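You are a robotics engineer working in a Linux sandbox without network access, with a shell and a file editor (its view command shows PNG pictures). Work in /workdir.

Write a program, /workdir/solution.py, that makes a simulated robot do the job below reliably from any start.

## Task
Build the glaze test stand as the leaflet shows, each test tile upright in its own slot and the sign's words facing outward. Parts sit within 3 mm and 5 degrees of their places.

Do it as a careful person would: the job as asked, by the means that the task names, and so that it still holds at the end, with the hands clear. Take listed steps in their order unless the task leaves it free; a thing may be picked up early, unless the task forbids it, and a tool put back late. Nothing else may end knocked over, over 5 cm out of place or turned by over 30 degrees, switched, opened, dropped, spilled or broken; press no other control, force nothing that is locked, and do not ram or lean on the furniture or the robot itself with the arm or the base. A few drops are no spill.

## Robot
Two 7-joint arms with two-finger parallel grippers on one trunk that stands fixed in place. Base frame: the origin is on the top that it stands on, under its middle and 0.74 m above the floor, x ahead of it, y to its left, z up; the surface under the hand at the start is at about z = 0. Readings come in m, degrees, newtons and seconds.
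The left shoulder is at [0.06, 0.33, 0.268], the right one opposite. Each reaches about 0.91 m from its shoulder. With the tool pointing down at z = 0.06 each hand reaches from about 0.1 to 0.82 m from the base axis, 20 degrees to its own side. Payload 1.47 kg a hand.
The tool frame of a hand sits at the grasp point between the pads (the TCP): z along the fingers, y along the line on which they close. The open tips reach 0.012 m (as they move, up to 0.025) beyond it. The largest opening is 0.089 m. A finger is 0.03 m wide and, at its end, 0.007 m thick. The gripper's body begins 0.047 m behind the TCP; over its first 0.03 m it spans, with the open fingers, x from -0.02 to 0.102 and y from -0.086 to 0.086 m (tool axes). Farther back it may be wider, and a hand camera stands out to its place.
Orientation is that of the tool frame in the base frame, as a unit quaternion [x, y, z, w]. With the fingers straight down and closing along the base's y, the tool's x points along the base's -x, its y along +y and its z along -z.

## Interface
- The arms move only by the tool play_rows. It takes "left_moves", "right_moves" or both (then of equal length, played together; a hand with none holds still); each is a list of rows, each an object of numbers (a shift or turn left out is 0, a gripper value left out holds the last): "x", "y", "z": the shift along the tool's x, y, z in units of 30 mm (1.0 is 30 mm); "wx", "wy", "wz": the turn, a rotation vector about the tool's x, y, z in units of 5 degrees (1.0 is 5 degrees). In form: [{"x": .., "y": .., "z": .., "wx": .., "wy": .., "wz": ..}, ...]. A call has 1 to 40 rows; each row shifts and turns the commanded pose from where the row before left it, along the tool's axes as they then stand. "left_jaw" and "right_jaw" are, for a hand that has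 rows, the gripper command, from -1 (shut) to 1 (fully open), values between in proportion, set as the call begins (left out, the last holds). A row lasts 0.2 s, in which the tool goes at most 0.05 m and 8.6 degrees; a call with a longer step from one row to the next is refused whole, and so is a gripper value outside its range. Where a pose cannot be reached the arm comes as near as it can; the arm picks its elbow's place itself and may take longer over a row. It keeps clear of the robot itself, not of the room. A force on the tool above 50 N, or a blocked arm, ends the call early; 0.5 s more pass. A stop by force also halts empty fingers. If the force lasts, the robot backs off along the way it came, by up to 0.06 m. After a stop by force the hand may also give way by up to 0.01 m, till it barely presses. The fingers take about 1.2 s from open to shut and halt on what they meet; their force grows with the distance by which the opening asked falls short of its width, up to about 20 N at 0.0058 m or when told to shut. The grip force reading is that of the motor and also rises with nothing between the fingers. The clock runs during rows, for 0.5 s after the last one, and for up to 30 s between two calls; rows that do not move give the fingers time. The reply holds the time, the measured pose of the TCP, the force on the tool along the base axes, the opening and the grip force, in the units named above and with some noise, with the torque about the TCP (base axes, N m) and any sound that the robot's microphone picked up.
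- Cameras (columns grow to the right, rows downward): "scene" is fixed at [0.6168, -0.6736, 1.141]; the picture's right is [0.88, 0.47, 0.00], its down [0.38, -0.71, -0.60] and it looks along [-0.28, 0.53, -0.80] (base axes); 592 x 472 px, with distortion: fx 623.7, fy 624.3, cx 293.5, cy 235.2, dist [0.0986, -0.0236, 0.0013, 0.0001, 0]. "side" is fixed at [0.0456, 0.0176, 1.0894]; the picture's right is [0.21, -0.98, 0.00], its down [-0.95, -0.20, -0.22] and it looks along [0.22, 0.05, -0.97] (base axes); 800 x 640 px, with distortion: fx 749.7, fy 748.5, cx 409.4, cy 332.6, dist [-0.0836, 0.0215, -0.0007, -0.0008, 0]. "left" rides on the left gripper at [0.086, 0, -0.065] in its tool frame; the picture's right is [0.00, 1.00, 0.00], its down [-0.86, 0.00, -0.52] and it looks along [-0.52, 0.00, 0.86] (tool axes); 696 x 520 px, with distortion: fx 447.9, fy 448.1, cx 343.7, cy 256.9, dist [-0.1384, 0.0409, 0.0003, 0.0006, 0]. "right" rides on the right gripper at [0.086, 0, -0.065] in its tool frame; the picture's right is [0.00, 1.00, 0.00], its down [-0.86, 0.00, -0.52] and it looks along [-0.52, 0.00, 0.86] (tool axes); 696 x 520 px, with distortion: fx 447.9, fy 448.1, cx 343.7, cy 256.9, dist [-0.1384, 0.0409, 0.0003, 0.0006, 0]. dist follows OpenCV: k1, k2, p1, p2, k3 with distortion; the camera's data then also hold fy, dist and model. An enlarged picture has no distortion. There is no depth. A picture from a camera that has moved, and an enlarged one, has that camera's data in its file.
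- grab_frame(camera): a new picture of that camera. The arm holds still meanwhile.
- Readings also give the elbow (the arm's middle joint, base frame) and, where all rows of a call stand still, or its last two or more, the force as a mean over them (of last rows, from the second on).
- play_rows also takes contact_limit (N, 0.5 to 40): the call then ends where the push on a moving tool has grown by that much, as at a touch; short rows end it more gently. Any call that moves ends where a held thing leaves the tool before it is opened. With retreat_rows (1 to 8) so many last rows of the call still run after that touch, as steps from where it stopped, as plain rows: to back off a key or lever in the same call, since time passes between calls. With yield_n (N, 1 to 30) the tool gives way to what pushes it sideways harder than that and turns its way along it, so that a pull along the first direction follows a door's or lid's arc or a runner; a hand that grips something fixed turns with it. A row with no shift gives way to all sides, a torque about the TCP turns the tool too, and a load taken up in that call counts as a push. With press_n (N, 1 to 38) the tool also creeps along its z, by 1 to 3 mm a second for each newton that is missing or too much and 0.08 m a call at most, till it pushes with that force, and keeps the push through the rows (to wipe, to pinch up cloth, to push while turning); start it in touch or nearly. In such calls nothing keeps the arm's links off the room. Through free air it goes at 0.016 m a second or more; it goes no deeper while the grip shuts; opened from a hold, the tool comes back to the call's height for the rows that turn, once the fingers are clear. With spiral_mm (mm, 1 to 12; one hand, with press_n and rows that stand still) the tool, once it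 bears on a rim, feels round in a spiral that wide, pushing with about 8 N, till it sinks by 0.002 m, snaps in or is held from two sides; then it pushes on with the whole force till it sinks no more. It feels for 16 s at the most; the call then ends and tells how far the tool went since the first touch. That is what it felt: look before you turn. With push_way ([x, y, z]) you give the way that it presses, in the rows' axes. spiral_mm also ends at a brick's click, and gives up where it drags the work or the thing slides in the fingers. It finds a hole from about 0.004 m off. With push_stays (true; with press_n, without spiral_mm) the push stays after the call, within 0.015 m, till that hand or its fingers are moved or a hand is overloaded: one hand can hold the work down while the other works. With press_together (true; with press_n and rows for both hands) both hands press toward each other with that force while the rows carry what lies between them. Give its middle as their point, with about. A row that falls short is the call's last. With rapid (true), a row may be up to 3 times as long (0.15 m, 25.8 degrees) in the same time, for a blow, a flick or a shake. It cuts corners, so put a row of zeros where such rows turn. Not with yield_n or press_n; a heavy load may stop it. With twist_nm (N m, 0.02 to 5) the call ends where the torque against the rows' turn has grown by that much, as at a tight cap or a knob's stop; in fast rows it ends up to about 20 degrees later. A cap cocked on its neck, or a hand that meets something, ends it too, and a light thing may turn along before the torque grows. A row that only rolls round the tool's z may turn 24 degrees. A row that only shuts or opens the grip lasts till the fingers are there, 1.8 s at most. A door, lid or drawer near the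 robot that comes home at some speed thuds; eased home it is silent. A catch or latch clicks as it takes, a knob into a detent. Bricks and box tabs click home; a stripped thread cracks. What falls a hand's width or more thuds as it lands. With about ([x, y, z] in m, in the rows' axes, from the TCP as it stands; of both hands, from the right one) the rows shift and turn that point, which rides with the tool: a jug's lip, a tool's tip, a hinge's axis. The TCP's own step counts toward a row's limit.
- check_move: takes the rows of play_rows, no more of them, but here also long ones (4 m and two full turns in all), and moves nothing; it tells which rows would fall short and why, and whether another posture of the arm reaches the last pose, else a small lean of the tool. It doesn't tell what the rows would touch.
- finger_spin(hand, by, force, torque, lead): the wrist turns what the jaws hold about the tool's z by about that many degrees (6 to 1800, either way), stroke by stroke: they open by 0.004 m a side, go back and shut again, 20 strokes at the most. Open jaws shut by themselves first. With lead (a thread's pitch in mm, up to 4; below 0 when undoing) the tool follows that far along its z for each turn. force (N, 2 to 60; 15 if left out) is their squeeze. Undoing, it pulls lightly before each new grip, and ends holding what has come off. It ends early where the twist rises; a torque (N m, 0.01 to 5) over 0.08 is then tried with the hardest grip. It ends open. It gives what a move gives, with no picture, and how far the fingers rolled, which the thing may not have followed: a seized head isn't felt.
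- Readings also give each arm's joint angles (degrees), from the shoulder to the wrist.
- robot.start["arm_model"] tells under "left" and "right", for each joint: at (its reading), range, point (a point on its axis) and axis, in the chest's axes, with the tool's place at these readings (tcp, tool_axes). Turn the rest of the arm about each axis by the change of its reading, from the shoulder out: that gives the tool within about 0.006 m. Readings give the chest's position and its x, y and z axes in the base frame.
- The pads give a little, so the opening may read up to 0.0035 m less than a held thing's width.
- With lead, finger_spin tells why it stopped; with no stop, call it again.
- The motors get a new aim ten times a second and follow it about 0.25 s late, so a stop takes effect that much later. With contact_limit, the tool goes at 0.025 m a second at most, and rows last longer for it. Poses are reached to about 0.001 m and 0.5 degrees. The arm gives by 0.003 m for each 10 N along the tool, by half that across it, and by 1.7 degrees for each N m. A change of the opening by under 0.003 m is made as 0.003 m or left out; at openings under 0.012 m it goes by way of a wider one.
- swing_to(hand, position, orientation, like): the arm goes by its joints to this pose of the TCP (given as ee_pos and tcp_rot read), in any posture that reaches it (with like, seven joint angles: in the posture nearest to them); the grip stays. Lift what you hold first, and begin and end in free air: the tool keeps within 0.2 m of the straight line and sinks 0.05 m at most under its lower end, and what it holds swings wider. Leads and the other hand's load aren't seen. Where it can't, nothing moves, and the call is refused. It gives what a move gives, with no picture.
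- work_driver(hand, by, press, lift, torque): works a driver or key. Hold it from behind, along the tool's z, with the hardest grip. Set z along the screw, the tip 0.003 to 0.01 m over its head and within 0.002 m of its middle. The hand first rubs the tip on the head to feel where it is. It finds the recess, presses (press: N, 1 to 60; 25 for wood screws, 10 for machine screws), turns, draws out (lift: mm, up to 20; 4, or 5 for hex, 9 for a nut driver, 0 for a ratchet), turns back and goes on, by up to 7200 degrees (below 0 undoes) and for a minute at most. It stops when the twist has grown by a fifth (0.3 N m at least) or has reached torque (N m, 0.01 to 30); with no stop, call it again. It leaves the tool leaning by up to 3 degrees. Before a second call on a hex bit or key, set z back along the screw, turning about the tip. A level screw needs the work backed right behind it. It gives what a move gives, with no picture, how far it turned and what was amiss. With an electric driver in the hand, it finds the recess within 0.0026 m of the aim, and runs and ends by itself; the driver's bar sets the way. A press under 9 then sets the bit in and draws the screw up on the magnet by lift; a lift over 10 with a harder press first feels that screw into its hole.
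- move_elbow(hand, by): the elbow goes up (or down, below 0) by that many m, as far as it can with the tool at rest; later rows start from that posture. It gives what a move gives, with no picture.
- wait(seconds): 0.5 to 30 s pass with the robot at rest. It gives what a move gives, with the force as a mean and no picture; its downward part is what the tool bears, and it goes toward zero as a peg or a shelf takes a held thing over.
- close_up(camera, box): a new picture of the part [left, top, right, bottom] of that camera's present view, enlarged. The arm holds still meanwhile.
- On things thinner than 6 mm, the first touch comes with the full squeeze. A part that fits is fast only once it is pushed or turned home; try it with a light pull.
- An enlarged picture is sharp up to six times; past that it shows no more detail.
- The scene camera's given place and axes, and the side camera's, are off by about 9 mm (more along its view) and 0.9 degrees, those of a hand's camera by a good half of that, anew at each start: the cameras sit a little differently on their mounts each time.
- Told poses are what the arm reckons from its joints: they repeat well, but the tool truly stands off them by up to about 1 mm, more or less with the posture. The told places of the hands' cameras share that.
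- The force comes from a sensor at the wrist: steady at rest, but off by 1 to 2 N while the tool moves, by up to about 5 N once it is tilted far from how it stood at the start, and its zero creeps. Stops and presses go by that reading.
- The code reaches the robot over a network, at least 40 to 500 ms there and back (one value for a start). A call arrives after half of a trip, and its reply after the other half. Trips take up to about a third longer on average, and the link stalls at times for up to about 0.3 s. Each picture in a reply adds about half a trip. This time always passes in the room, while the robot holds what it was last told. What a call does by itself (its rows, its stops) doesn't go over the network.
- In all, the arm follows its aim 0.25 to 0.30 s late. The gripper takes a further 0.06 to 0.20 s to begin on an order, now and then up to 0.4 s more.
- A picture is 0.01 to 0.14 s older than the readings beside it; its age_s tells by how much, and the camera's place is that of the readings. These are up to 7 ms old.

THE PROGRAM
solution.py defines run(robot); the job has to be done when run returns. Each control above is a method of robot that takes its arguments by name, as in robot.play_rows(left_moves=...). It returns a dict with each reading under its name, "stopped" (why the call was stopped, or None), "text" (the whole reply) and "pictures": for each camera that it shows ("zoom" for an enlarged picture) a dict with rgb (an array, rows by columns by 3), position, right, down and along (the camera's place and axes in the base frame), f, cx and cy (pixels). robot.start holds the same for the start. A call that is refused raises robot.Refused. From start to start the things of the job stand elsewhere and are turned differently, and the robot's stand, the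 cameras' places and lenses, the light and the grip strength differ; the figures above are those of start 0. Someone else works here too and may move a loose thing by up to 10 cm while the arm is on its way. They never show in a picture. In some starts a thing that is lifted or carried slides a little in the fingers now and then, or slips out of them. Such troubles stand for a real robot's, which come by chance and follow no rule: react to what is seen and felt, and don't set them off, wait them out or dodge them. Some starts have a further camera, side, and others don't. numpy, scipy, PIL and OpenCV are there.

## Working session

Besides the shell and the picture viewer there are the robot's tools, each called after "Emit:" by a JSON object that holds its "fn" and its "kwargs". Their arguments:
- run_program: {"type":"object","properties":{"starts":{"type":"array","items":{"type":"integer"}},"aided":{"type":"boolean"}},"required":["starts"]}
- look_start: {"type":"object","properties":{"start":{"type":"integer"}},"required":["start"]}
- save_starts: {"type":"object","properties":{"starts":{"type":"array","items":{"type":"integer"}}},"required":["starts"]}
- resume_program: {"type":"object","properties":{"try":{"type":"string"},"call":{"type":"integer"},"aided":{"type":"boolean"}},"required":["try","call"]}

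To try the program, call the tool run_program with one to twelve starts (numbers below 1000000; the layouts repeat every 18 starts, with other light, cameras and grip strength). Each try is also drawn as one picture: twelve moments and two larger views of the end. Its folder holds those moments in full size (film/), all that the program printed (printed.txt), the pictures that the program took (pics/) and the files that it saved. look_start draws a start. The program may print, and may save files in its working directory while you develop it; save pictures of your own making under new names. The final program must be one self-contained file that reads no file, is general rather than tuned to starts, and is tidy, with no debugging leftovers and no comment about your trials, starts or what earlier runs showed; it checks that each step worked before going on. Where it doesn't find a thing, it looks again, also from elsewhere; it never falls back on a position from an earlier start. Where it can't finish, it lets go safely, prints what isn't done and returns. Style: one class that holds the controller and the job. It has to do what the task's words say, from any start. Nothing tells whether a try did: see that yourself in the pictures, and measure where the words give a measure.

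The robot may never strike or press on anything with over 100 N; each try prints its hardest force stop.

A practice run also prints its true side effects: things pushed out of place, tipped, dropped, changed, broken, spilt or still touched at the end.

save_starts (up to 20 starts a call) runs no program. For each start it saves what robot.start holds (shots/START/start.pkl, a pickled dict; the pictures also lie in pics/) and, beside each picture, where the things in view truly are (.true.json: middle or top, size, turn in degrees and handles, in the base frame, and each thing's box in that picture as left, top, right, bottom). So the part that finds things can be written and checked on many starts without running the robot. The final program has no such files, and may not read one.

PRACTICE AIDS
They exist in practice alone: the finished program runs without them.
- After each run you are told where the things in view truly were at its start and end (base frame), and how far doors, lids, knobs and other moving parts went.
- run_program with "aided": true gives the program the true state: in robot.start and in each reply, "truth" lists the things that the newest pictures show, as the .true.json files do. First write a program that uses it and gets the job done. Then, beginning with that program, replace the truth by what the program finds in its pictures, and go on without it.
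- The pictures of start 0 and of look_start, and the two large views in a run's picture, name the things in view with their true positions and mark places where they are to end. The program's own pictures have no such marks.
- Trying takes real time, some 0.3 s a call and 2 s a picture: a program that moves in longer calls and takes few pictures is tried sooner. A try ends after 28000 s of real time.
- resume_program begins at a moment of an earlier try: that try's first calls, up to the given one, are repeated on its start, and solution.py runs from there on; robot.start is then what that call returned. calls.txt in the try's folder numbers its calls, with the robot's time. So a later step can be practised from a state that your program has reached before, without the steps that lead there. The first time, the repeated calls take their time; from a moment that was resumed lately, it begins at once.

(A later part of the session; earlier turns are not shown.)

```bash
cd /workdir; cat src/c_see.py src/d_find.py
```

```text
    # Cameras

    def look(self, hand, points=None, margin=12):
        """A picture from a hand camera, enlarged to the given points."""
        lens = self.lens[hand]
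        size = np.array(lens["rgb"].shape[1::-1])
        low, high = np.zeros(2), size
        if points is not None:
            local = apply(inverse(self.tool(hand) @ self.mount[hand]), points)
            rays = np.clip(local[:, :2] / np.maximum(local[:, 2:], 1.0), -1.0, 1.0)
            squared = (rays ** 2).sum(1, keepdims=True)
            rays *= 1 + lens["dist"][0] * squared + lens["dist"][1] * squared ** 2
            pixels = np.clip(lens["f"] * rays + (lens["cx"], lens["cy"]), 0, size)
            extent = size * np.clip(((np.ptp(pixels, axis=0) + 2 * margin) / size).max(), 1 / 6, 1)
            low = np.clip((pixels.min(0) + pixels.max(0) - extent) / 2, 0, size - extent)
            high = low + extent
        reply = self.robot.close_up(camera=hand, box=[int(v) for v in (*low, *high)])
        picture = reply["pictures"]["zoom"]
        told = np.eye(4)
        axes = np.stack([picture[key] for key in ("right", "down", "along")], 1)
        told[:3, :3] = Rotation.from_matrix(axes).as_matrix()
        told[:3, 3] = 1000 * np.array(picture["position"])
        tool = self.aim[hand] = told @ inverse(CAMERA_MOUNT)
        for part in self.parts:
            if part.hand == hand:
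                part.pose = tool @ part.grip
        other = OTHER[hand]
        hands = np.concatenate([solids(tool, np.delete(gripper_boxes(self.opening(hand)), 2, 0)),
                                solids(self.tool(other), gripper_boxes(self.opening(other)))])
        return Record(image=cv2.GaussianBlur(picture["rgb"].astype(np.float32), (0, 0), 0.7),
                      f=picture["f"], centre=np.array([picture["cx"], picture["cy"]]),
                      pose=tool @ self.mount[hand], tool=tool, hands=hands, scene=self.parts)

    def bodies(self, parts):
        return np.concatenate([np.zeros((0, 5, 3))]
                              + [solids(part.pose, SHAPES[part.kind].boxes) for part in parts])

    def in_sight(self, view, points, parts):
        """Which of these points on the parts the picture shows."""
        own = self.bodies(parts)
        own[:, 4] -= 0.05
        others = [p for p in view.scene if p.known and not any(p is q for q in parts)]
        others = np.concatenate([self.bodies(others), view.hands])
        others[:, 4] += 1.0
        pixels = project(view, points)
        seen = ((pixels > 4) & (pixels < np.array(view.image.shape[1::-1]) - 5)).all(1)
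        seen[seen] = ~hidden(points[seen], view.pose[:3, 3], np.concatenate([own, others]))
        return seen

    def visible_edges(self, view, parts, most=None):
        """Points on the parts' edges that the picture shows, and the edges' directions in it.

        With most, they are thinned to that many, such that short edges count like long ones.
        """
        found = []
        for number, part in enumerate(parts):
            model = SHAPES[part.kind]
            points = apply(part.pose, model.points)
            ways, outward = model.ways @ part.pose[:3, :3].T, model.outward @ part.pose[:3, :3].T
            across = np.cross(ways, unit(points - view.pose[:3, 3]))
            facing = (unit(across) * outward).sum(1)
            bulge = unit(across) * (np.sign(facing) * model.radii)[:, None]
            usable = ((model.radii == 0) | (np.abs(facing) > 0.707)) & (np.linalg.norm(across, axis=1) > 0.25)
            found.append(np.c_[points + bulge, model.spacing * ways, bulge, model.edges + 1000 * number][usable])
        found = np.concatenate(found)
        found = found[self.in_sight(view, found[:, :3] + 0.5 * found[:, 6:9], parts)]
        points = found[:, :3]
        ways = project(view, points + found[:, 3:6]) - project(view, points)
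        if most is None:
            return points, unit(ways)
        _, first, edge, count = np.unique(found[:, 9], return_index=True, return_inverse=True, return_counts=True)
        rate = np.minimum(np.linalg.norm(ways, axis=1) / 5, 10 / count[edge])
        rank = np.arange(len(points)) - first[edge]
        keep = np.nonzero(np.round((rank + 1) * rate) > np.round(rank * rate))[0]
        if len(keep) > most:
            keep = keep[np.linspace(0, len(keep) - 1, most).astype(int)]
        return points[keep], unit(ways[keep])

    def edge_clues(self, view, parts, base, spread, reach, most):
        """For points on the parts' edges: how they shift in the picture as the pose changes,
        and the offsets and strengths of the picture's edges near them."""
        points, along = self.visible_edges(view, parts, most)
        if len(points) < 5:
            return np.zeros((0, 6)), np.zeros((0, 5)), np.zeros((0, 5))
        pixels, normal = project(view, points), along[:, ::-1] * (1, -1)
        slopes = np.stack([((project(view, apply(about(base, step(change)), points)) - pixels) * normal).sum(1) * 100
                           for change in np.diag(spread) / 100], 1)
        if reach is None:
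            reach = np.clip(2.5 * np.percentile(np.linalg.norm(slopes, axis=1), 90), 8, 160)
        stride = max(0.5, reach / 60)
        image = view.image if stride < 1 else cv2.GaussianBlur(view.image, (0, 0), 0.6 * stride)
        offsets = np.arange(-reach - 2 * stride, reach + 2.1 * stride, stride)
        across = pixels[:, None] + offsets[:, None] * normal[:, None]
        profile = np.mean([sample(image, across + k * max(1.0, stride) * along[:, None])
                           for k in (-3, -1.5, 0, 1.5, 3)], 0)
        span = max(1, round(1 / stride))
        change = np.linalg.norm(profile[:, 2 * span:] - profile[:, :-2 * span], axis=2)
        contrast = change / (profile[:, span:-span].mean(2) + 40)
        before, here, after = change[:, :-2], change[:, 1:-1], change[:, 2:]
        peaks = np.where((here >= before) & (here > after), contrast[:, 1:-1], 0)
        fine = np.clip(0.5 * (before - after) / (before - 2 * here + after - 1e-6), -0.5, 0.5)
        best = np.argsort(-peaks, axis=1)[:, :5]
        offsets = np.take_along_axis(offsets[span + 1:-span - 1] + stride * fine, best, 1)
        peaks = np.take_along_axis(peaks, best, 1) ** 2
        return slopes, offsets, peaks / (peaks + 0.08 ** 2)

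    def fit(self, views, parts, spread, base=None):
        """Moves the parts as one until their edges meet those in the pictures.

        spread is the uncertainty of shift and turn in the axes of base (by default level ones
        at the first part's middle). Returns the share of the visible edges that were found,
        and a score that also grows with their number.
        """
        base = frame(*self.middle(parts[0])) if base is None else base
        local = [inverse(base) @ part.pose for part in parts]
        spread, total = np.array(spread, float), np.zeros(6)
        for reach, tries, most in ((None, 150, 220), (8.0, 1, 500), (4.0, 1, 500)):
            clues = [self.edge_clues(view, parts, base, spread, reach, most) for view in views]
            slopes, offsets, strengths = (np.concatenate(c) for c in zip(*clues))
            if len(slopes) < 12:
                return Record(share=0.0, score=-np.inf)
            guesses = self.random.normal(size=(tries, 6)) * np.linspace(0, 1.5, tries)[:, None]
            widest = max(2.0, np.abs(offsets).max() / 12)
            for width in np.geomspace(widest, max(1.0, widest / 6), 7):
                misses = offsets - (guesses @ slopes.T)[..., None]
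                weights = strengths * np.exp(-0.5 * (misses / width) ** 2)
                nearest = weights.argmax(2)[..., None]
                weights, misses = (np.take_along_axis(v, nearest, 2)[..., 0] for v in (weights, misses))
                weighted = weights[:, None] * slopes.T / width ** 2
                pull = (weighted @ misses[..., None])[..., 0] - guesses - total
                guesses += np.linalg.solve(weighted @ slopes + np.eye(6), pull[..., None])[..., 0]
            best = (weights.sum(1) - 0.5 * ((guesses + total) ** 2).sum(1)).argmax()
            total += guesses[best]
            base = base @ step(guesses[best] * spread)
            for part, pose in zip(parts, local):
                part.pose = base @ pose
        return Record(share=weights[best].mean(), score=(weights[best] - 0.35).sum())

    def best_fit(self, views, part, poses, spread, base=None):
        """Fits a part from each of these poses and keeps the best match."""
        fits = []
        for pose in poses:
            part.pose = pose
            fits.append(altered(self.fit(views, [part], spread, base), pose=part.pose))
        best = max(fits, key=lambda fit: fit.score)
        part.pose = best.pose
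        return best

    def track(self, view, part, spread):
        """Refines where a part stands with its load; its place is unknown if the picture disagrees."""
        part.known = self.fit([view], self.with_load(part), (spread, spread, 0, 0, 0, spread / 2)).share > 0.4
        return part.known

    def viewpoint(self, hand, point, distance, yaw, tilt):
        """The tool pose from which the camera looks at a point."""
        camera = frame(yaw=yaw, pitch=tilt) @ DOWN @ self.mount[hand]
        camera[:3, 3] = np.array(point) - distance * camera[:3, 2]
        return camera @ inverse(self.mount[hand])

    def fit_fingers(self, views, mount, spread):
        fingers = Record(kind="fingers", pose=np.eye(4))
        fit = self.fit([altered(bare(view), pose=mount) for view in views], [fingers], spread, mount)
        return fit.share, inverse(fingers.pose) @ mount

    def calibrate(self, hand):
        """Finds how the camera sits on the hand from the outlines of the open fingers."""
        view = self.look(hand)
        fits = [self.fit_fingers([view], CAMERA_MOUNT @ frame(z=z), (4, 4, 4, 0.3, 0.3, 0.5))
                for z in (0, 7, -7, 14, -14, 21, -21)]
        self.mount[hand] = max(fits, key=lambda fit: fit[0])[1]
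        tips = [corners([box(0, y, 30, 16, -16, 13)]) for y in (-52, 52)]
        views = [self.look(hand, apply(self.tool(hand), points)) for points in tips]
        share, self.mount[hand] = self.fit_fingers(views, self.mount[hand], (1, 1, 1, 0.5, 0.5, 0.5))
        return view if share > 0.65 else None

    def level_camera(self, hand):
        """Removes the tilt left in the camera's mount: it shifts the plinth opposite ways
        when seen from opposite sides."""
        plinth, seen = self.plinth, []
        for yaw in (180, 0):
            goal = self.viewpoint(hand, plinth.pose[:3, 3], 400, yaw, 25)
            if self.posture(hand, goal) is None or not self.travel(hand, goal):
                return
            view = self.look(hand, self.outline_of(plinth))
            if self.fit([view], [plinth], (4, 4, 0, 0, 0, 1)).share < 0.5:
                return
            seen.append(plinth.pose)
        middle = seen[0] @ step(between(*seen) / 2)
        plinth.pose = middle
        if self.fit([view], [plinth], (0, 0, 0, 0.4, 0.4, 0), view.tool).share > 0.5:
            self.mount[hand] = inverse(view.tool) @ middle @ inverse(plinth.pose) @ view.pose
        plinth.pose = middle

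    def outline_of(self, *parts):
        return np.concatenate([apply(part.pose, corners(SHAPES[part.kind].boxes)) for part in parts])

    def middle(self, part):
        return self.outline_of(part).mean(0)

    def colour(self, view, part, points):
        """A list with the logarithm of the middle colour at these points, empty if they are hidden."""
        points = apply(part.pose, points)
        points = points[self.in_sight(view, points, [part])]
        if len(points) < 6:
            return []
        return [np.log(np.median(sample(view.image, project(view, points)), axis=0).ravel() + 8)]


    # Finding things

    def add(self, kind, name, on=None, seat=None):
        pose = np.eye(4) if on is None else on.pose @ seat
        part = Record(kind=kind, name=name, pose=pose, on=on, known=False, fallen=False, read=True, hand=None)
        self.parts.append(part)
        return part

    def with_load(self, part):
        """A part and all that stands on it."""
        return [part] + [top for p in self.parts if p.on is part for top in self.with_load(p)]

    def root(self, part):
        return part if part.on is None else self.root(part.on)

    def relocate(self, parts, pose):
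        change = pose @ inverse(parts[0].pose)
        for part in parts:
            part.pose = change @ part.pose

    def likely_places(self, view, kind, count):
        """Where on the table the edges of a flat part's top match the picture best."""
        top, cell, half = SHAPES[kind].top, 2.0, 230
        eye, along = view.pose[:3, 3], view.pose[:3, 2]
        middle = eye + along * (top[0, 2] - eye[2]) / along[2]
        extent = (np.abs(top[:, :2]).max(0) / cell).astype(int) + 2
        kernels = np.zeros((2, *(2 * extent[::-1] + 1)), np.float32)
        for edge in top:
            a, b = (tuple(int(v) for v in np.round(end / cell + extent)) for end in (edge[:2], edge[3:5]))
            cv2.line(kernels[int(a[1] == b[1])], a, b, 1.0)
        kernels /= kernels.sum((1, 2), keepdims=True) + kernels.sum() / 2
        cells = np.array([[cell, 0, -cell * half], [0, cell, -cell * half], [0, 0, 0], [0, 0, 1]])
        found = []
        for yaw in range(0, 180, 3):
            plane = frame(*middle, yaw)
            flat = warped(view.image, lens_matrix(view) @ (inverse(view.pose) @ plane)[:3] @ cells, 2 * half)
            match = sum(cv2.filter2D(marks, -1, kernel) for marks, kernel in zip(edge_maps(flat, 2), kernels))
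            for _ in range(3):
                _, score, _, (i, j) = cv2.minMaxLoc(match)
                found.append((score, plane @ frame((i - half) * cell, (j - half) * cell, -middle[2])))
                cv2.circle(match, (i, j), 6, 0.0, -1)
        places = []
        for _, pose in sorted(found, key=lambda item: -item[0]):
            offsets = [between(pose, other) for other in places]
            if all(np.linalg.norm(o[:2]) > 10 or abs((o[5] + 90) % 180 - 90) > 7 for o in offsets):
                places.append(pose)
                if len(places) == count:
                    break
        return places

    def find(self, view, part, places):
        """Tries a part and its load at these places on the table and keeps the best match."""
        group, before = self.with_load(part), part.pose
        for member in group:
            member.known = False
        others = self.bodies([p for p in self.parts if p.known and p.hand is None])
        best = 0.0, before
        for place, turn in itertools.product(places, (0,) if part.kind == "rail" else (0, 180)):
            self.relocate(group, place @ frame(yaw=turn))
            swapped = part.kind == "setter" and (inverse(before) @ part.pose)[0, 0] < 0
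            if swapped or gap(self.bodies([part]), others) < -5:
                continue
            share = self.fit([view], group, (3, 3, 0, 0, 0, 2)).share
            share *= self.in_sight(view, apply(part.pose, SHAPES[part.kind].top[:, :3]), [part]).mean() ** 0.5
            if share > best[0]:
                best = share, part.pose
        found = best[0] > 0.5
        self.relocate(group, best[1] if found else before)
        for member in group:
            member.known = found
        return found

    def find_leaflet(self, views):
        """The leaflet is an obstacle: a sheet that is brighter than all around its outline."""
        model = SHAPES["leaflet"]
        inward = 7 * np.cross(unit(np.array([-265.0, 0, 135])), model.ways)
        inward *= np.sign(((model.points.mean(0) - model.points) * inward).sum(1))[:, None]
        pairs = np.stack([model.points + inward, model.points - inward])[:, ::2]
        guesses = self.random.uniform((380, -450, -35), (700, 450, 35), (20000, 3))
        for spread in (1.0, 0.5, 0.25, 0.0):
            turn = np.exp(1j * np.radians(guesses[:, 2, None, None]))
            flat = (pairs[..., 0] + 1j * pairs[..., 1]) * turn + (guesses[:, :2] @ (1, 1j))[:, None, None]
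            points = np.stack([flat.real, flat.imag, np.broadcast_to(pairs[..., 2], flat.shape)], -1)
            scores = 0
            for view in views:
                light, pixels = view.image.min(2), project(view, points)
                inside = ((pixels > 0) & (pixels < light.shape[::-1])).all((1, 3))
                values = sample(light, pixels) / np.median(light)
                scores += (inside * np.clip(values[:, 0] - np.maximum(values[:, 1], 1), -0.3, 0.3)).sum(1)
            best = guesses[np.argsort(-scores)[:60]]
            guesses = best.repeat(60, 0) + spread * self.random.normal(0, (8, 15, 2), (3600, 3))
        self.leaflet.pose = frame(*best[0, :2], 0, best[0, 2])
        self.leaflet.known = scores.max() > 3

    def survey(self, wanted):
        """Looks over the table from one place after another until all these are found."""
        for hand, x, y in LOOKOUTS:
            missing = [part for part in wanted if not part.known]
            if not missing:
                break
            goal = self.viewpoint(hand, (x, y, 0), 520, 180, 15)
            if self.posture(hand, goal) is not None and self.travel(hand, goal, WIDEST):
                view = self.look(hand)
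                places = {kind: self.likely_places(view, kind, 12 if kind == "rail" else 6)
                          for kind in {part.kind for part in missing}}
                for part in missing:
                    self.find(view, part, places[part.kind])
        return all(part.known for part in wanted)

    def views_of(self, point, yaws, distance, tilt, outline=None):
        """Slanted pictures of a point, from each of these sides that is in reach."""
        for yaw in yaws:
            for hand in HANDS if point[1] > 0 else HANDS[::-1]:
                goal = self.viewpoint(hand, point, distance, yaw, tilt)
                if (self.posture(hand, goal) is not None and self.clearance(goal, WIDEST) > 20
                        and self.travel(hand, goal, WIDEST)):
                    yield self.look(hand, outline)
                    break

    def views_of_holder(self, holder, point, turns):
        for turn in turns:
            outline = self.outline_of(*self.with_load(holder))
            for view in self.views_of(apply(holder.pose, point), [heading(holder.pose) + turn], 330, -5, outline):
                if self.track(view, holder, 4):
                    yield view
                else:
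                    self.survey([holder])

    def read_glazes(self):
        """Names the tiles by how their colours stand to each other."""
        tiles = [part for part in self.parts if part.kind == "tile"]
        faces = [(x, y, z) for x in (-4, 4) for y in range(-12, 13, 4) for z in range(36, 53, 4)]
        seen = [[] for _ in tiles]
        for view in self.views_of_holder(self.setter, (0, 0, 15), (0, 180, 40, -40, 140, -140) * 2):
            for tile, colours in zip(tiles, seen):
                colours += self.colour(view, tile, faces)
            if all(seen):
                colours = np.array([np.mean(colours, 0) for colours in seen])
                misses = contrasts(colours)[:, None] - contrasts(np.log(list(GLAZES.values())))
                costs = ((misses - 0.5 * misses.mean(2, keepdims=True)) ** 2).sum(2)
                for tile, k in zip(tiles, linear_sum_assignment(costs)[1]):
                    tile.name = f"{list(GLAZES)[k]} tile"
                return True
        return False

    def read_sign(self, sign):
        """Turns the frame of the sign in the block so that its pale label lies on the front."""
        face = [(x, y, z) for x in (-3, 3) for y in range(-42, 43, 3) for z in range(14, 34, 2)]
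        board = [(x, y, 15) for x in (-80, -58) for y in range(-45, 46, 5)]
        for view in self.views_of_holder(self.block, (-50, 0, 15), (180, 0, 150, -150, 30, -30)):
            colours = self.colour(view, sign, face) + self.colour(view, self.block, board)
            if len(colours) == 2:
                pale = colours[0][2] - colours[1][2] > -0.3
                if pale != (apply(inverse(sign.pose), view.pose[:3, 3])[0] < 0):
                    sign.pose = sign.pose @ frame(yaw=180)
                return True
        return False

    # Finding what has fallen

    def edge_bins(self, view, parts, most=None):
        """Visible edge points, and which of eight directions lies across each."""
        points, along = self.visible_edges(view, parts, most)
        return points, np.round(np.arctan2(along[:, 0], -along[:, 1]) * 8 / np.pi).astype(int) % 8

    def fresh_edges(self, view):
        """Half-size edge maps of a picture, in which the known things count little."""
        maps = np.array(edge_maps(view.image, 8))
        points, bins = self.edge_bins(view, [part for part in self.parts if part.known])
        columns, rows = project(view, points).round().astype(int).T
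        explained, covered = np.zeros_like(maps), np.zeros_like(maps[0])
        for shift in (-1, 0, 1):
            explained[(bins + shift) % 8, rows, columns] = 0.8
        for solid in np.concatenate([view.hands, self.bodies([self.leaflet] * int(self.leaflet.known))]):
            points = solid[0] + corners([(-solid[4], solid[4])]) @ solid[1:4]
            if points[:, 2].max() < view.pose[2, 3] - 20:
                cv2.fillConvexPoly(covered, cv2.convexHull(project(view, points).astype(np.int32)), 1.0)
        kernel = np.ones((5, 5), np.uint8)
        maps = [cv2.dilate(marks * (1 - cv2.dilate(np.maximum(known, covered), kernel)), kernel[:3, :3])
                for marks, known in zip(maps, explained)]
        return np.array([cv2.GaussianBlur(marks, (0, 0), 1.0)[::2, ::2] for marks in maps]) - 0.3

    def tumbled(self, kind):
        """A chance pose in which a part may come to rest, with its middle over the origin."""
        outline = corners(SHAPES[kind].boxes)
        odds = np.tile(np.ptp(outline, axis=0), 2) ** -0.75
        face = self.random.choice(6, p=odds / odds.sum())
        tilt = self.random.uniform(-45, 45, 2) * (self.random.random(2) < 0.4)
        pose = frame(0, 0, 0, self.random.uniform(0, 360), *tilt)
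        pose[:3, :3] = pose[:3, :3] @ np.roll(np.diag((1, 1, 1) if face < 3 else (1, -1, -1)), face + 1, 1)
        outline = apply(pose, outline)
        return frame(*-outline.mean(0)[:2], self.random.choice((0, 16, 16, 45, 90)) - outline[:, 2].min()) @ pose

    def sightings(self, view, spot, part, count):
        """The poses round a spot in which the part's edges best match an overhead picture's."""
        reach, found = 80, []
        maps = np.pad(view.edges, ((0, 0), (reach, reach), (reach, reach)))
        for _ in range(2000):
            part.pose = frame(*spot[:2]) @ self.tumbled(part.kind)
            points, bins = self.edge_bins(bare(view), [part], 400)
            stride = len(points) // 48 + 1
            match = np.zeros((2 * reach, 2 * reach), np.float32)
            for k, (i, j) in zip(bins[::stride], (project(view, points[::stride]) / 2).round().astype(int)):
                match += maps[k, j:j + 2 * reach, i:i + 2 * reach]
            _, score, _, (i, j) = cv2.minMaxLoc(match)
            scale = 2 * (1 - self.middle(part)[2] / view.f)
            found.append((stride * score, frame((i - reach) * scale, (reach - j) * scale) @ part.pose))
        return [pose for _, pose in sorted(found, key=lambda item: -item[0])[:count]]

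    def likely_poses(self, views, spot, part, count):
        """Sightings from each picture, moved along the line of sight to suit the others."""
        views = [overhead(view, spot, 560) for view in views]
        for view in views:
            view.edges = self.fresh_edges(view)
        found = []
        for view in views:
            for pose in self.sightings(view, spot, part, 80):
                part.pose = pose
                ray = view.pose[:3, 3] - self.middle(part)
                shifts = (np.arange(0, 130, 2.5) - self.outline_of(part)[:, 2].min())[:, None] * ray / ray[2]
                scores = np.zeros(len(shifts))
                for other in views:
                    points, bins = self.edge_bins(bare(other), [part], 400)
                    cells = (project(other, points + shifts[:, None]) / 2).round().astype(int)
                    cells = cells.clip(0, other.edges.shape[1] - 1)
                    scores += other.edges[bins, cells[..., 1], cells[..., 0]].sum(1)
                found.append((scores.max(), frame(*shifts[scores.argmax()]) @ pose))
        poses = []
        for _, pose in sorted(found, key=lambda item: -item[0]):
            if all(np.abs(between(pose, other)).max() > 6 for other in poses):
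                poses.append(pose)
        return poses[:count]

    def settle(self, views, part):
        """Lays a part quite flat on what is under it, if it nearly lies so."""
        up = part.pose[2, :3]
        if np.abs(up).max() < np.cos(np.radians(4)):
            return
        turn = np.degrees(np.cross(part.pose[:3, :3] @ up.round(), Z))
        part.pose = about(frame(*self.middle(part)), step(np.r_[0, 0, 0, turn])) @ part.pose
        near = np.array([solid for solid in self.obstacles([part]) if gap(self.bodies([part]), solid[None]) < 4])
        if len(near):
            lift = min(near[:, 0, 2] + near[:, 4, 2] - self.outline_of(part)[:, 2].min(), key=abs)
            part.pose = raised(part.pose, lift if abs(lift) < 3 else 0)
        self.fit(views, [part], (1, 1, 0, 0, 0, 1))

    def flips(self, part):
        """The part's pose and those that fill the same box."""
        pivot = part.pose @ frame(z=SHAPES[part.kind].boxes[0, 1, 2] / 2)
        turns = {"side": [], "rail": [frame(pitch=a) for a in (90, 180, 270)]}.get(part.kind, [frame(roll=180)])
        return [about(pivot, turn) @ part.pose for turn in [np.eye(4)] + turns]

    def orient(self, views, part):
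        """Turns the frame of a tile or the sign: its bare foot is down, the label is in front."""
        depth, width, height = SHAPES[part.kind].boxes[0, 1] * (1, 0.8, 1)
        part.read = False
        for side in (-1, 1):
            bands = [[(side * depth, y, z * height + dz) for y in np.linspace(-width, width, 15) for dz in (-2, 0, 2)]
                     for z in (0.17, 0.5, 0.83)]
            seen = [sum((self.colour(view, part, band) for band in bands), []) for view in views]
            seen = [colours for colours in seen if len(colours) == 3]
            if not seen:
                continue
            steps = np.diff(np.mean(seen, 0), axis=0)
            low, high = np.linalg.norm(steps - 0.6 * steps.mean(1, keepdims=True), axis=1)
            part.read = part.kind == "tile" or max(low, high) > 0.25
            if part.read and high > low:
                part.pose = self.flips(part)[1]
            if part.read == (side > 0):
                part.pose = part.pose @ frame(yaw=180)
            return

    def search(self, part):
        """Looks for a loose part round the place where it was last seen, then farther off."""
        last, yaws = part.pose, (180, 90, 270, 0, 135, 225, 45, 315)
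        for shift in ((0, 0), (0, 200), (0, -200), (-160, 0), (140, 0)):
            spot = np.r_[last[:2, 3] + shift, 20]
            views = list(itertools.islice(self.views_of(spot, yaws, 430, 8), 3))
            if len(views) < 2:
                continue
            poses = self.likely_poses(views, spot, part, 14) + [raised(last, -fall) for fall in range(0, 61, 12)]
            if self.best_fit(views, part, poses, (3, 3, 3, 6, 6, 4)).share < 0.35:
                continue
            views = list(itertools.islice(self.views_of(self.middle(part), yaws, 270, 0), 3)) or views
            share = self.best_fit(views, part, self.flips(part), (2, 2, 2, 4, 4, 3)).share
            if share > 0.35 and gap(self.bodies([part]), self.obstacles([part])) < 5:
                self.settle(views, part)
                if part.kind in ("tile", "sign"):
                    self.orient(views, part)
                part.known = True
                return True
        part.pose = last
        return False
```

```bash
cd /workdir; cat src/e_job.py
```

```text
    # Moving among the parts

    def held(self, hand):
        return next((part for part in self.parts if part.hand == hand), None)

    def obstacles(self, ignore=()):
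        parts = [p for p in self.parts if p.known and p.hand is None and not any(p is q for q in ignore)]
        return np.concatenate([self.bodies(parts), self.table, self.fixtures])

    def clearance(self, tool, opening, load=None, obstacles=None):
        moving = solids(tool, gripper_boxes(opening))
        if load is not None:
            moving = np.concatenate([moving, solids(tool @ load.grip, SHAPES[load.kind].boxes)])
        return gap(moving, self.obstacles() if obstacles is None else obstacles)

    def travel(self, hand, goal, opening=None):
        """Goes up, across at the lowest clear height, and down to the goal.

        A long load gets more room, since it may tilt in the fingers.
        """
        if goal is not RESTS[hand]:
            self.park(OTHER[hand])
        start, load, extra = self.aim[hand], self.held(hand), 0
        if load is not None:
            opening, extra = None, 0.2 * np.abs(apply(load.grip, corners(SHAPES[load.kind].boxes))[:, 0]).max()
        width = max(self.opening(hand), opening or 0)
        tall = np.concatenate([self.fixtures, self.bodies([self.leaflet] * int(self.leaflet.known))])
        low = self.obstacles([self.leaflet])[:-len(self.fixtures)]
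        best = None
        for height in np.arange(min(start[2, 3], goal[2, 3], 435), 450, 15):
            a, b = (raised(pose, max(0, height - pose[2, 3])) for pose in (start, goal))
            room = min(min(self.clearance(raised(pose, -extra), width, load, low),
                           self.clearance(pose, width, load, tall) + 10) for pose in [a] + self.path(hand, a, b, 20))
            if best is None or room > best[0] + 1:
                best = room, a, b
            if room >= 18:
                break
        _, a, b = best
        if a[2, 3] > start[2, 3] + 1 and not self.move(hand, a):
            return False
        return self.move(hand, b, goal, opening=opening)

    def park(self, hand):
        """Takes an arm out of the other's way and puts its elbow upright again."""
        if np.abs(between(self.aim[hand], RESTS[hand])).max() > 8:
            self.travel(hand, RESTS[hand])
            if abs(self.joints(hand)[2]) > 25 and self.aim[hand][2, 3] > 350:
                self.swing(hand, RESTS[hand])

    # Planning

    def reaches(self, hand, tool):
        return slant(tool) < 42 and all(self.posture(hand, raised(tool, up)) is not None for up in (0, 110))

    def holds(self, part, failed):
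        """Ways to hold the part, best first, or the one in which it is held."""
        if part.hand is not None:
            return [Record(hand=part.hand, pose=inverse(part.grip), width=part.width, cost=0, room=3)]
        holds, nearer = [], "left" if part.pose[1, 3] > -30 else "right"
        for hand, grasp in itertools.product(HANDS, GRASPS[part.kind]):
            cost = grasp.cost + 0.01 * slant(part.pose @ grasp.pose) + 0.5 * (hand != nearer)
            cost += sum(0.4 + (hold.pose is grasp.pose) for hold in failed if hold.hand == hand)
            holds.append(altered(grasp, hand=hand, cost=cost, room=None))
        return sorted(holds, key=lambda hold: hold.cost)

    def room_to_pick(self, part, hold):
        """The free room round the hand as it takes this hold; also chooses how wide it opens."""
        if hold.room is None:
            tool, obstacles, hold.room = part.pose @ hold.pose, self.obstacles([part]), 0
            if self.reaches(hold.hand, tool) and self.clearance(tool, hold.width, None, obstacles) > -0.3:
                room = {slack: min(slack, *(self.clearance(backed(tool, up), hold.width + 2 * slack, None, obstacles)
                                            for up in (2, 25, 50, 80)))
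                        for slack in np.minimum((5, 3.5, 2.5), (WIDEST - hold.width) / 2)}
                hold.slack = max(room, key=room.get)
                hold.room = min(room[hold.slack], 3)
        return hold.room

    def to_seats(self, part, seats, hold):
        """Plans that put the part from this hold into one of the seats."""
        obstacles = self.obstacles([part])
        liked = {"side": 180, "tile": 0}.get(part.kind, 90 if hold.hand == "left" else -90)
        for holder, seat in seats:
            tool = holder.pose @ seat @ hold.pose
            if self.reaches(hold.hand, tool):
                room = min(self.clearance(raised(tool, up), hold.width + 5, None, obstacles) for up in (0, 25, 50))
                if room > (0.5 if part.hand is None else 0):
                    cost = 0.35 * (1 - np.cos(np.radians(heading(tool) - heading(holder.pose) - liked)))
                    yield Record(merit=min(room, hold.room) - cost, holder=holder, seat=seat,
                                 act=partial(self.place, part, holder, seat))

    def spare_seats(self, part, seats):
        """Empty slots in the block or the setter from which the part can be moved to a seat."""
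        shelf, slots = (self.setter, SETTER_SEATS) if part.kind == "tile" else (self.block, BLOCK_SEATS)
        taken = [other.pose for other in self.with_load(shelf)[1:]]
        for (kind, slot), turn in itertools.product(slots, (0, 180)):
            if kind != part.kind and (kind, part.kind) != ("side", "sign"):
                continue
            slot = slot @ frame(yaw=turn + 90 * (kind != part.kind))
            if all(np.linalg.norm(between(pose, shelf.pose @ slot)[:3]) > 15 for pose in taken):
                before, (part.pose, part.hand) = (part.pose, part.hand), (shelf.pose @ slot, None)
                onward = self.best_plan(part, self.holds(part, []), partial(self.to_seats, part, seats))
                part.pose, part.hand = before
                if onward is not None and onward.merit > -1:
                    yield shelf, slot

    def takers(self, part, seats):
        """Holds from above for either hand; those that cannot reach a seat cost more."""
        for hand, grasp in itertools.product(HANDS, GRASPS[part.kind]):
            if slant(grasp.pose) < 42:
                hold = altered(grasp, hand=hand, room=3)
                merit = max((plan.merit for plan in self.to_seats(part, seats, hold)), default=-2)
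                yield altered(hold, cost=hold.cost + 3 - merit)

    def to_other_hand(self, part, takers, hold):
        """The best plan that hands the part over from this hold, with the hands meeting in a V."""
        giving = np.concatenate([solids(hold.pose @ frame(z=-back), gripper_boxes(hold.width + 8)) for back in (0, 30)])
        for taker in takers:
            left, right = (hold.pose, taker.pose) if hold.hand == "left" else (taker.pose, hold.pose)
            if taker.hand == hold.hand or abs(left[:3, 2] @ right[:3, 2]) > 0.55 or min(
                    self.clearance(taker.pose @ frame(z=-back), taker.width + 10, None, giving)
                    for back in (0, 20, 40, 70)) < 4:
                continue
            across, up = unit(right[:3, 2] - left[:3, 2]), -unit(right[:3, 2] + left[:3, 2])
            fork = np.eye(4)
            fork[:3] = np.c_[np.cross(across, up), across, up, (left[:3, 3] + right[:3, 3]) / 2]
            for yaw in (0, 20, -20):
                pose = frame(*MEETING, yaw) @ inverse(fork)
                if all(self.posture(way.hand, pose @ way.pose @ frame(z=-back)) is not None
                       for way in (hold, taker) for back in (0, 160)):
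                    yield Record(merit=hold.room - taker.cost, act=partial(self.hand_over, part, taker, pose))
                    return

    def to_table(self, part, hold):
        yield Record(merit=hold.room, act=partial(self.lay_down, part))

    def best_plan(self, part, holds, plans_from):
        """Of all plans from these holds, the one with the most room and the least cost."""
        best = None
        for hold in holds:
            if best is not None and 3 - hold.cost <= best.merit:
                break
            for plan in plans_from(hold) if self.room_to_pick(part, hold) > 0.5 else ():
                if best is None or plan.merit - hold.cost > best.merit:
                    best = altered(plan, hold=hold, merit=plan.merit - hold.cost)
        return best

    def plan(self, part, seats, failed):
        """Straight to a seat, or else by way of a spare slot, the other hand or the table."""
        best = partial(self.best_plan, part, self.holds(part, failed))
        return (best(partial(self.to_seats, part, seats))
                or best(partial(self.to_seats, part, list(self.spare_seats(part, seats))))
                or best(partial(self.to_other_hand, part, sorted(self.takers(part, seats), key=lambda t: t.cost)))
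                or best(partial(self.to_table, part)))

    # Picking and placing

    def confirm(self, hand, part, spread):
        """Looks whether the part is still where it was, and refines its place."""
        root = self.root(part)
        view = self.look(hand, self.outline_of(root, part) if spread > 1 else self.outline_of(part), 25)
        if self.track(view, root, spread) and self.fit([view], [part], (1, 1, 0, 0, 0, 1)).share < 0.25:
            part.on, part.known, part.fallen = None, False, True
        return root.known and part.known

    def close_on(self, part, hold):
        """Shuts the fingers. True if they hold something of the right width."""
        self.set_jaw(hold.hand, 0)
        if abs(self.opening(hold.hand) + 0.5 - hold.width) > 2.5:
            self.set_jaw(hold.hand, hold.width + 8)
            return False
        miss = between(part.pose @ hold.pose, self.tool(hold.hand))
        part.hand, part.on, part.width = hold.hand, None, hold.width
        part.grip = inverse(hold.pose @ step(miss * (1, 0, 1, 0, 1, 0)))
        return True

    def let_go(self, part):
        hand, part.hand = part.hand, None
        part.pose = self.tool(hand) @ part.grip
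        self.set_jaw(hand, part.width + 7)
        self.move(hand, backed(self.aim[hand], 70), pace=10)

    def pick(self, part, hold):
        hand, tips = hold.hand, part.pose @ hold.pose @ frame(z=fingertip(hold.width))
        over = self.outline_of(part)[:, 2].max() - tips[2, 3] + 9
        if not (self.travel(hand, backed(part.pose @ hold.pose, 105), WIDEST)
                and self.confirm(hand, part, 3)
                and self.move(hand, backed(part.pose @ hold.pose, min(over, 75)), pace=10,
                              opening=hold.width + 2 * hold.slack)
                and self.confirm(hand, part, 1)):
            return False
        goal = part.pose @ hold.pose
        self.move(hand, backed(goal, min(over, 75) - 4), goal, pace=4, contact_limit=4)
        if np.linalg.norm(between(goal, self.tool(hand))[:3]) > 2.5 or not self.close_on(part, hold):
            self.move(hand, backed(self.aim[hand], 80), pace=15)
            return False
        if not self.move(hand, raised(self.aim[hand], 25), pace=5, contact_limit=12) and part.hand is not None:
            self.let_go(part)
            return False
        return True

    def measure_grip(self, view, part, wide):
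        """Finds how the part sits in the fingers, where it may have slid or tilted."""
        pads = view.tool @ frame(z=fingertip(part.width) - 9)
        poses = [about(pads, frame(pitch=pitch)) @ part.pose for pitch in (range(-40, 41, 10) if wide else [0])]
        spread = (2.5, 0.3, 3, 0.2, 4, 0.3) if wide else (0.7, 0.3, 0.7, 0.2, 1, 0.2)
        found = self.best_fit([view], part, poses, spread, pads).share > 0.4
        if found:
            part.grip = inverse(view.tool) @ part.pose
        part.pose = view.tool @ part.grip
        return found

    def measure(self, part, holder, seat, wide):
        """Looks at the held part and at its seat in one picture."""
        near = {"side": box(0, 0, 140, 80, 0, 86), "rail": box(0, 0, 120, 230, -30, 18),
                "tile": box(0, 0, 40, 100, 0, 30), "sign": box(0, 0, 50, 120, 0, 36)}[part.kind]
        part.pose = self.tool(part.hand) @ part.grip
        view = self.look(part.hand, np.r_[apply(holder.pose @ seat, corners([near])), self.outline_of(part)], 20)
        if not (self.measure_grip(view, part, False) and not wide or self.measure_grip(view, part, True)):
            part.doubts += 1
            return False
        if wide and not self.track(view, self.root(holder), 3):
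            return False
        spread = 1.0 if wide else 0.4
        self.fit([view], self.with_load(holder) if part.kind == "rail" else [holder],
                 (spread, spread, 0, 0, 0, spread / 3))
        return True

    def place(self, part, holder, seat):
        """Lines the held part up over its seat, pushes it home and lets go once it is seen to be in."""
        hand = part.hand
        depth = 15 if part.kind == "rail" else SHAPES[holder.kind].boxes[0, 1, 2] - seat[2, 3]
        foot = corners(SHAPES[part.kind].boxes)
        foot = foot[foot[:, 2] == 0]

        def above(height):
            return raised(holder.pose @ seat, height) @ inverse(part.grip)

        def offsets():
            return apply(inverse(holder.pose @ seat) @ part.pose, foot) - foot

        hover = min((above(depth + 40) @ frame(y=y) for y in (-12, 12)), key=lambda pose: np.hypot(*pose[:2, 3]))
        if not (self.travel(hand, hover) and self.measure(part, holder, seat, True)
                and any(self.to_seats(part, [(holder, seat)], self.holds(part, [])[0]))
                and self.move(hand, above(depth + 34), above(depth + 3), pace=5, contact_limit=4)):
            return
        for attempt in range(6):
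            if not self.measure(part, holder, seat, False):
                return
            if np.abs(offsets()[:, :2]).max() < (0.9 if part.kind == "rail" else 0.6) + 0.15 * attempt:
                break
            if not self.move(hand, above(depth + 9), above(depth + 3), pace=3, contact_limit=4):
                return
        start = frame(*NUDGES[part.jams % len(NUDGES)] * unit(self.aim[hand][:2, 0])) @ self.aim[hand]
        self.move(hand, start, raised(start, -offsets()[:, 2].min() - 1.5), pace=1.0, contact_limit=8)
        if part.hand is None:
            return
        part.pose = self.tool(hand) @ part.grip
        view = self.look(hand, self.outline_of(part), 30)
        if offsets()[:, 2].min() < 4 and self.measure_grip(view, part, True) and offsets()[:, 2].max() < depth - 4:
            self.let_go(part)
            self.check_seated(hand, part, holder, seat)
        else:
            part.jams += 1
            self.move(hand, raised(self.aim[hand], depth + 15), pace=4)

    def check_seated(self, hand, part, holder, seat):
        """Looks at the part from one side; if it is not in its seat, it counts as loose."""
        part.on, part.pose = holder, holder.pose @ seat
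        goals = [raised(self.aim[hand], 25) @ frame(y=y) for y in (-60, 60)]
        for goal in sorted(goals, key=lambda pose: np.hypot(*pose[:2, 3])):
            if self.posture(hand, goal) is None or not self.travel(hand, goal, WIDEST):
                continue
            view = self.look(hand, np.r_[self.outline_of(part), apply(part.pose, corners([box(0, 0, 70, 110, 0, 20)]))])
            part.on = None
            self.fit([view], self.with_load(self.root(holder)), (2, 2, 0, 0, 0, 0.5))
            part.pose = holder.pose @ seat
            share = self.fit([view], [part], (1, 1, 3, 3, 3, 1)).share
            miss = self.middle(part) - self.middle(altered(part, pose=holder.pose @ seat))
            turn = between(holder.pose @ seat, part.pose)[3:]
            part.pose = holder.pose @ seat
            if share > 0.4 and np.linalg.norm(miss) < 2.5 and np.linalg.norm(turn) < 3.5:
                part.on, part.fallen = holder, False
                return
        part.on, part.known, part.fallen = None, False, True

    def hand_over(self, part, taker, pose):
        giver, hand = part.hand, taker.hand
        if not self.travel(giver, pose @ inverse(part.grip)):
            return
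        part.pose = self.tool(giver) @ part.grip
        self.measure_grip(self.look(giver, self.outline_of(part), 30), part, True)

        def approach(back, opening, spread):
            if not self.move(hand, part.pose @ taker.pose @ frame(z=-back), opening=opening, pace=20):
                return False
            view = self.look(hand, self.outline_of(part), 40)
            return self.fit([view], [part], [spread] * 6).share > 0.35

        self.set_jaw(hand, WIDEST)
        if (self.move(hand, part.pose @ taker.pose @ frame(z=-160))
                and approach(100, WIDEST, 3) and approach(62, taker.width + 10, 1.2)):
            goal, width = part.pose @ taker.pose, part.width
            if self.move(hand, goal @ frame(z=-56), goal, pace=4, contact_limit=4) and self.close_on(part, taker):
                self.set_jaw(giver, width + 8)
                hand = giver
        self.move(hand, self.aim[hand] @ frame(z=-150), pace=12)
        self.park(hand)

    def show(self, part):
        """Turns the front of the held part to the other hand's camera and reads which way up it is."""
        hand, other = part.hand, OTHER[part.hand]
        side = 1 if hand == "left" else -1
        goals = [frame(*MEETING, roll=-side * tilt) @ frame(yaw=yaw) @ DOWN
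                 for tilt in (0, 55) for yaw in range(0, 360, 15)]
        goal = max((goal for goal in goals if self.posture(hand, goal) is not None),
                   key=lambda goal: side * (goal @ part.grip)[1, 0])
        if not self.travel(hand, goal):
            return
        part.pose = self.tool(hand) @ part.grip
        goal = self.viewpoint(other, self.middle(part), 260, 90 * side, -59)
        if self.posture(other, goal) is not None and self.move(other, goal, opening=WIDEST):
            view, before = self.look(other, self.outline_of(part), 60), part.pose
            if self.fit([view], [part], (4, 4, 4, 5, 5, 5)).share > 0.3:
                fitted = part.pose
                self.orient([view], part)
                part.grip = inverse(self.tool(hand)) @ before @ inverse(fitted) @ part.pose
        self.park(other)

    def lay_down(self, part):
        """Sets the held part down on a free spot of the table, on the face that is lowest."""
        hand = part.hand
        up = -part.grip[2, :3]
        axis = np.eye(3)[np.abs(up).argmax()] * np.sign(up[np.abs(up).argmax()])
        turn = np.cross(DOWN[:3, :3] @ part.grip[:3, :3] @ axis, Z)
        tool = step(np.r_[0, 0, 0, unit(turn) * np.degrees(np.arcsin(np.linalg.norm(turn)))]) @ DOWN
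        tool = raised(tool, -apply(tool @ part.grip, corners(SHAPES[part.kind].boxes))[:, 2].min())
        spots = sorted(itertools.product(range(180, 461, 35), range(-480, 481, 40)),
                       key=lambda spot: np.hypot(*(spot - self.plinth.pose[:2, 3])))
        obstacles = np.delete(self.obstacles(), -1 - len(self.fixtures), 0)
        for room, spot, yaw in itertools.product((28, 10), spots, (180, 90, 270, 135, 225)):
            goal = frame(*spot, 0, yaw) @ tool
            if self.clearance(goal, WIDEST, part, obstacles) > room and self.posture(hand, goal) is not None:
                if self.travel(hand, raised(goal, 60)):
                    self.move(hand, raised(goal, 8), pace=5, contact_limit=4) and self.move(
                        hand, raised(goal, -4), pace=1, contact_limit=4)
                    break
        if part.hand is not None:
            self.let_go(part)
            part.known, part.fallen, part.doubts = False, True, 0

    # The job

    def prepare(self):
        """Calibrates the cameras and finds and names all the parts."""
        for hand in HANDS:
            self.move(hand, raised(self.aim[hand], 400 - self.aim[hand][2, 3]), opening=WIDEST)
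        for hand in HANDS:
            self.swing(hand, RESTS[hand])
        views = []
        for hand, y in (("right", -230), ("left", 230)):
            for x, tilt in ((540, 45), (480, 40), (600, 50)):
                goal = self.viewpoint(hand, (x, y, 0), 520, 180, tilt)
                view = self.swing(hand, goal) and self.move(hand, goal) and self.calibrate(hand)
                if view:
                    views.append(altered(view, pose=view.tool @ self.mount[hand]))
                    break
            else:
                raise RuntimeError(f"the {hand} camera could not be calibrated")
            self.swing(hand, RESTS[hand])
        self.leaflet = self.add("leaflet", "leaflet")
        self.find_leaflet(views)
        self.plinth = self.add("plinth", "plinth")
        self.block = self.add("block", "parts block")
        self.setter = self.add("setter", "tile setter")
        for holder, seats in ((self.block, BLOCK_SEATS), (self.setter, SETTER_SEATS)):
            for kind, seat in seats:
                self.add(kind, kind, holder, seat)
        rails = [self.add("rail", "rail") for _ in RAIL_SEATS]
        if not self.survey([self.plinth, self.block, self.setter, *rails]):
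            raise RuntimeError("not all parts were found")
        self.level_camera("left")
        self.level_camera("right")
        if not self.read_glazes():
            raise RuntimeError("the tiles' colours could not be read")
        sign = next(part for part in self.parts if part.kind == "sign")
        sign.read = self.read_sign(sign)

    def transfer(self, part, holder, seat):
        """Brings a part into its seat, from whatever state it is in. True once it sits there."""
        seats = [(holder, seat @ frame(yaw=turn)) for turn in ((0, 180) if part.kind in ("rail", "tile") else (0,))]
        failed, part.jams, part.doubts = [], 0, 0
        for _ in range(24):
            if part.on is holder:
                return True
            lost = next((root for root in (self.root(holder), self.root(part)) if not root.known), None)
            if lost is not None:
                if not (self.search(lost) if lost.fallen else self.survey([lost])):
                    break
            elif part.hand is not None and not part.read:
                self.show(part)
            elif part.doubts > 1:
                self.lay_down(part)
            else:
                plan = self.plan(part, seats, failed)
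                if plan is None:
                    break
                if part.hand is not None:
                    plan.act()
                elif not self.pick(part, plan.hold) and self.root(part).known:
                    failed.append(plan.hold)
        if part.hand is not None:
            self.lay_down(part)
        return part.on is holder

    def build(self):
        """Does the job; returns the names of the tiles and the sign that are not in their places."""
        self.prepare()
        sides, rails = ([part for part in self.parts if part.kind == kind] for kind in ("side", "rail"))
        named = {part.name: part for part in self.parts}
        for part, seat in zip(sides + rails, SIDE_SEATS + RAIL_SEATS):
            if not self.transfer(part, self.plinth, seat):
                raise RuntimeError(f"a {part.name} is not in its place, nor is what comes after it")
        steps = []
        for rail, row in list(zip(rails, ROWS))[::-1]:
            turn = frame(yaw=0 if (inverse(self.plinth.pose) @ rail.pose)[0, 0] > 0 else 180)
            steps += [(named[f"{glaze} tile"], rail, turn @ seat) for glaze, seat in zip(row, TILE_SEATS)]
        steps.append((named["sign"], self.plinth, SIGN_SEAT))
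        missing = [part.name for part, holder, seat in steps if not self.transfer(part, holder, seat)]
        for hand in HANDS:
            self.park(hand)
        if missing:
            raise RuntimeError("not in place: " + ", ".join(missing))


def run(robot):
    try:
        StandBuilder(robot).build()
    except RuntimeError as trouble:
        print("Not done:", trouble)
```

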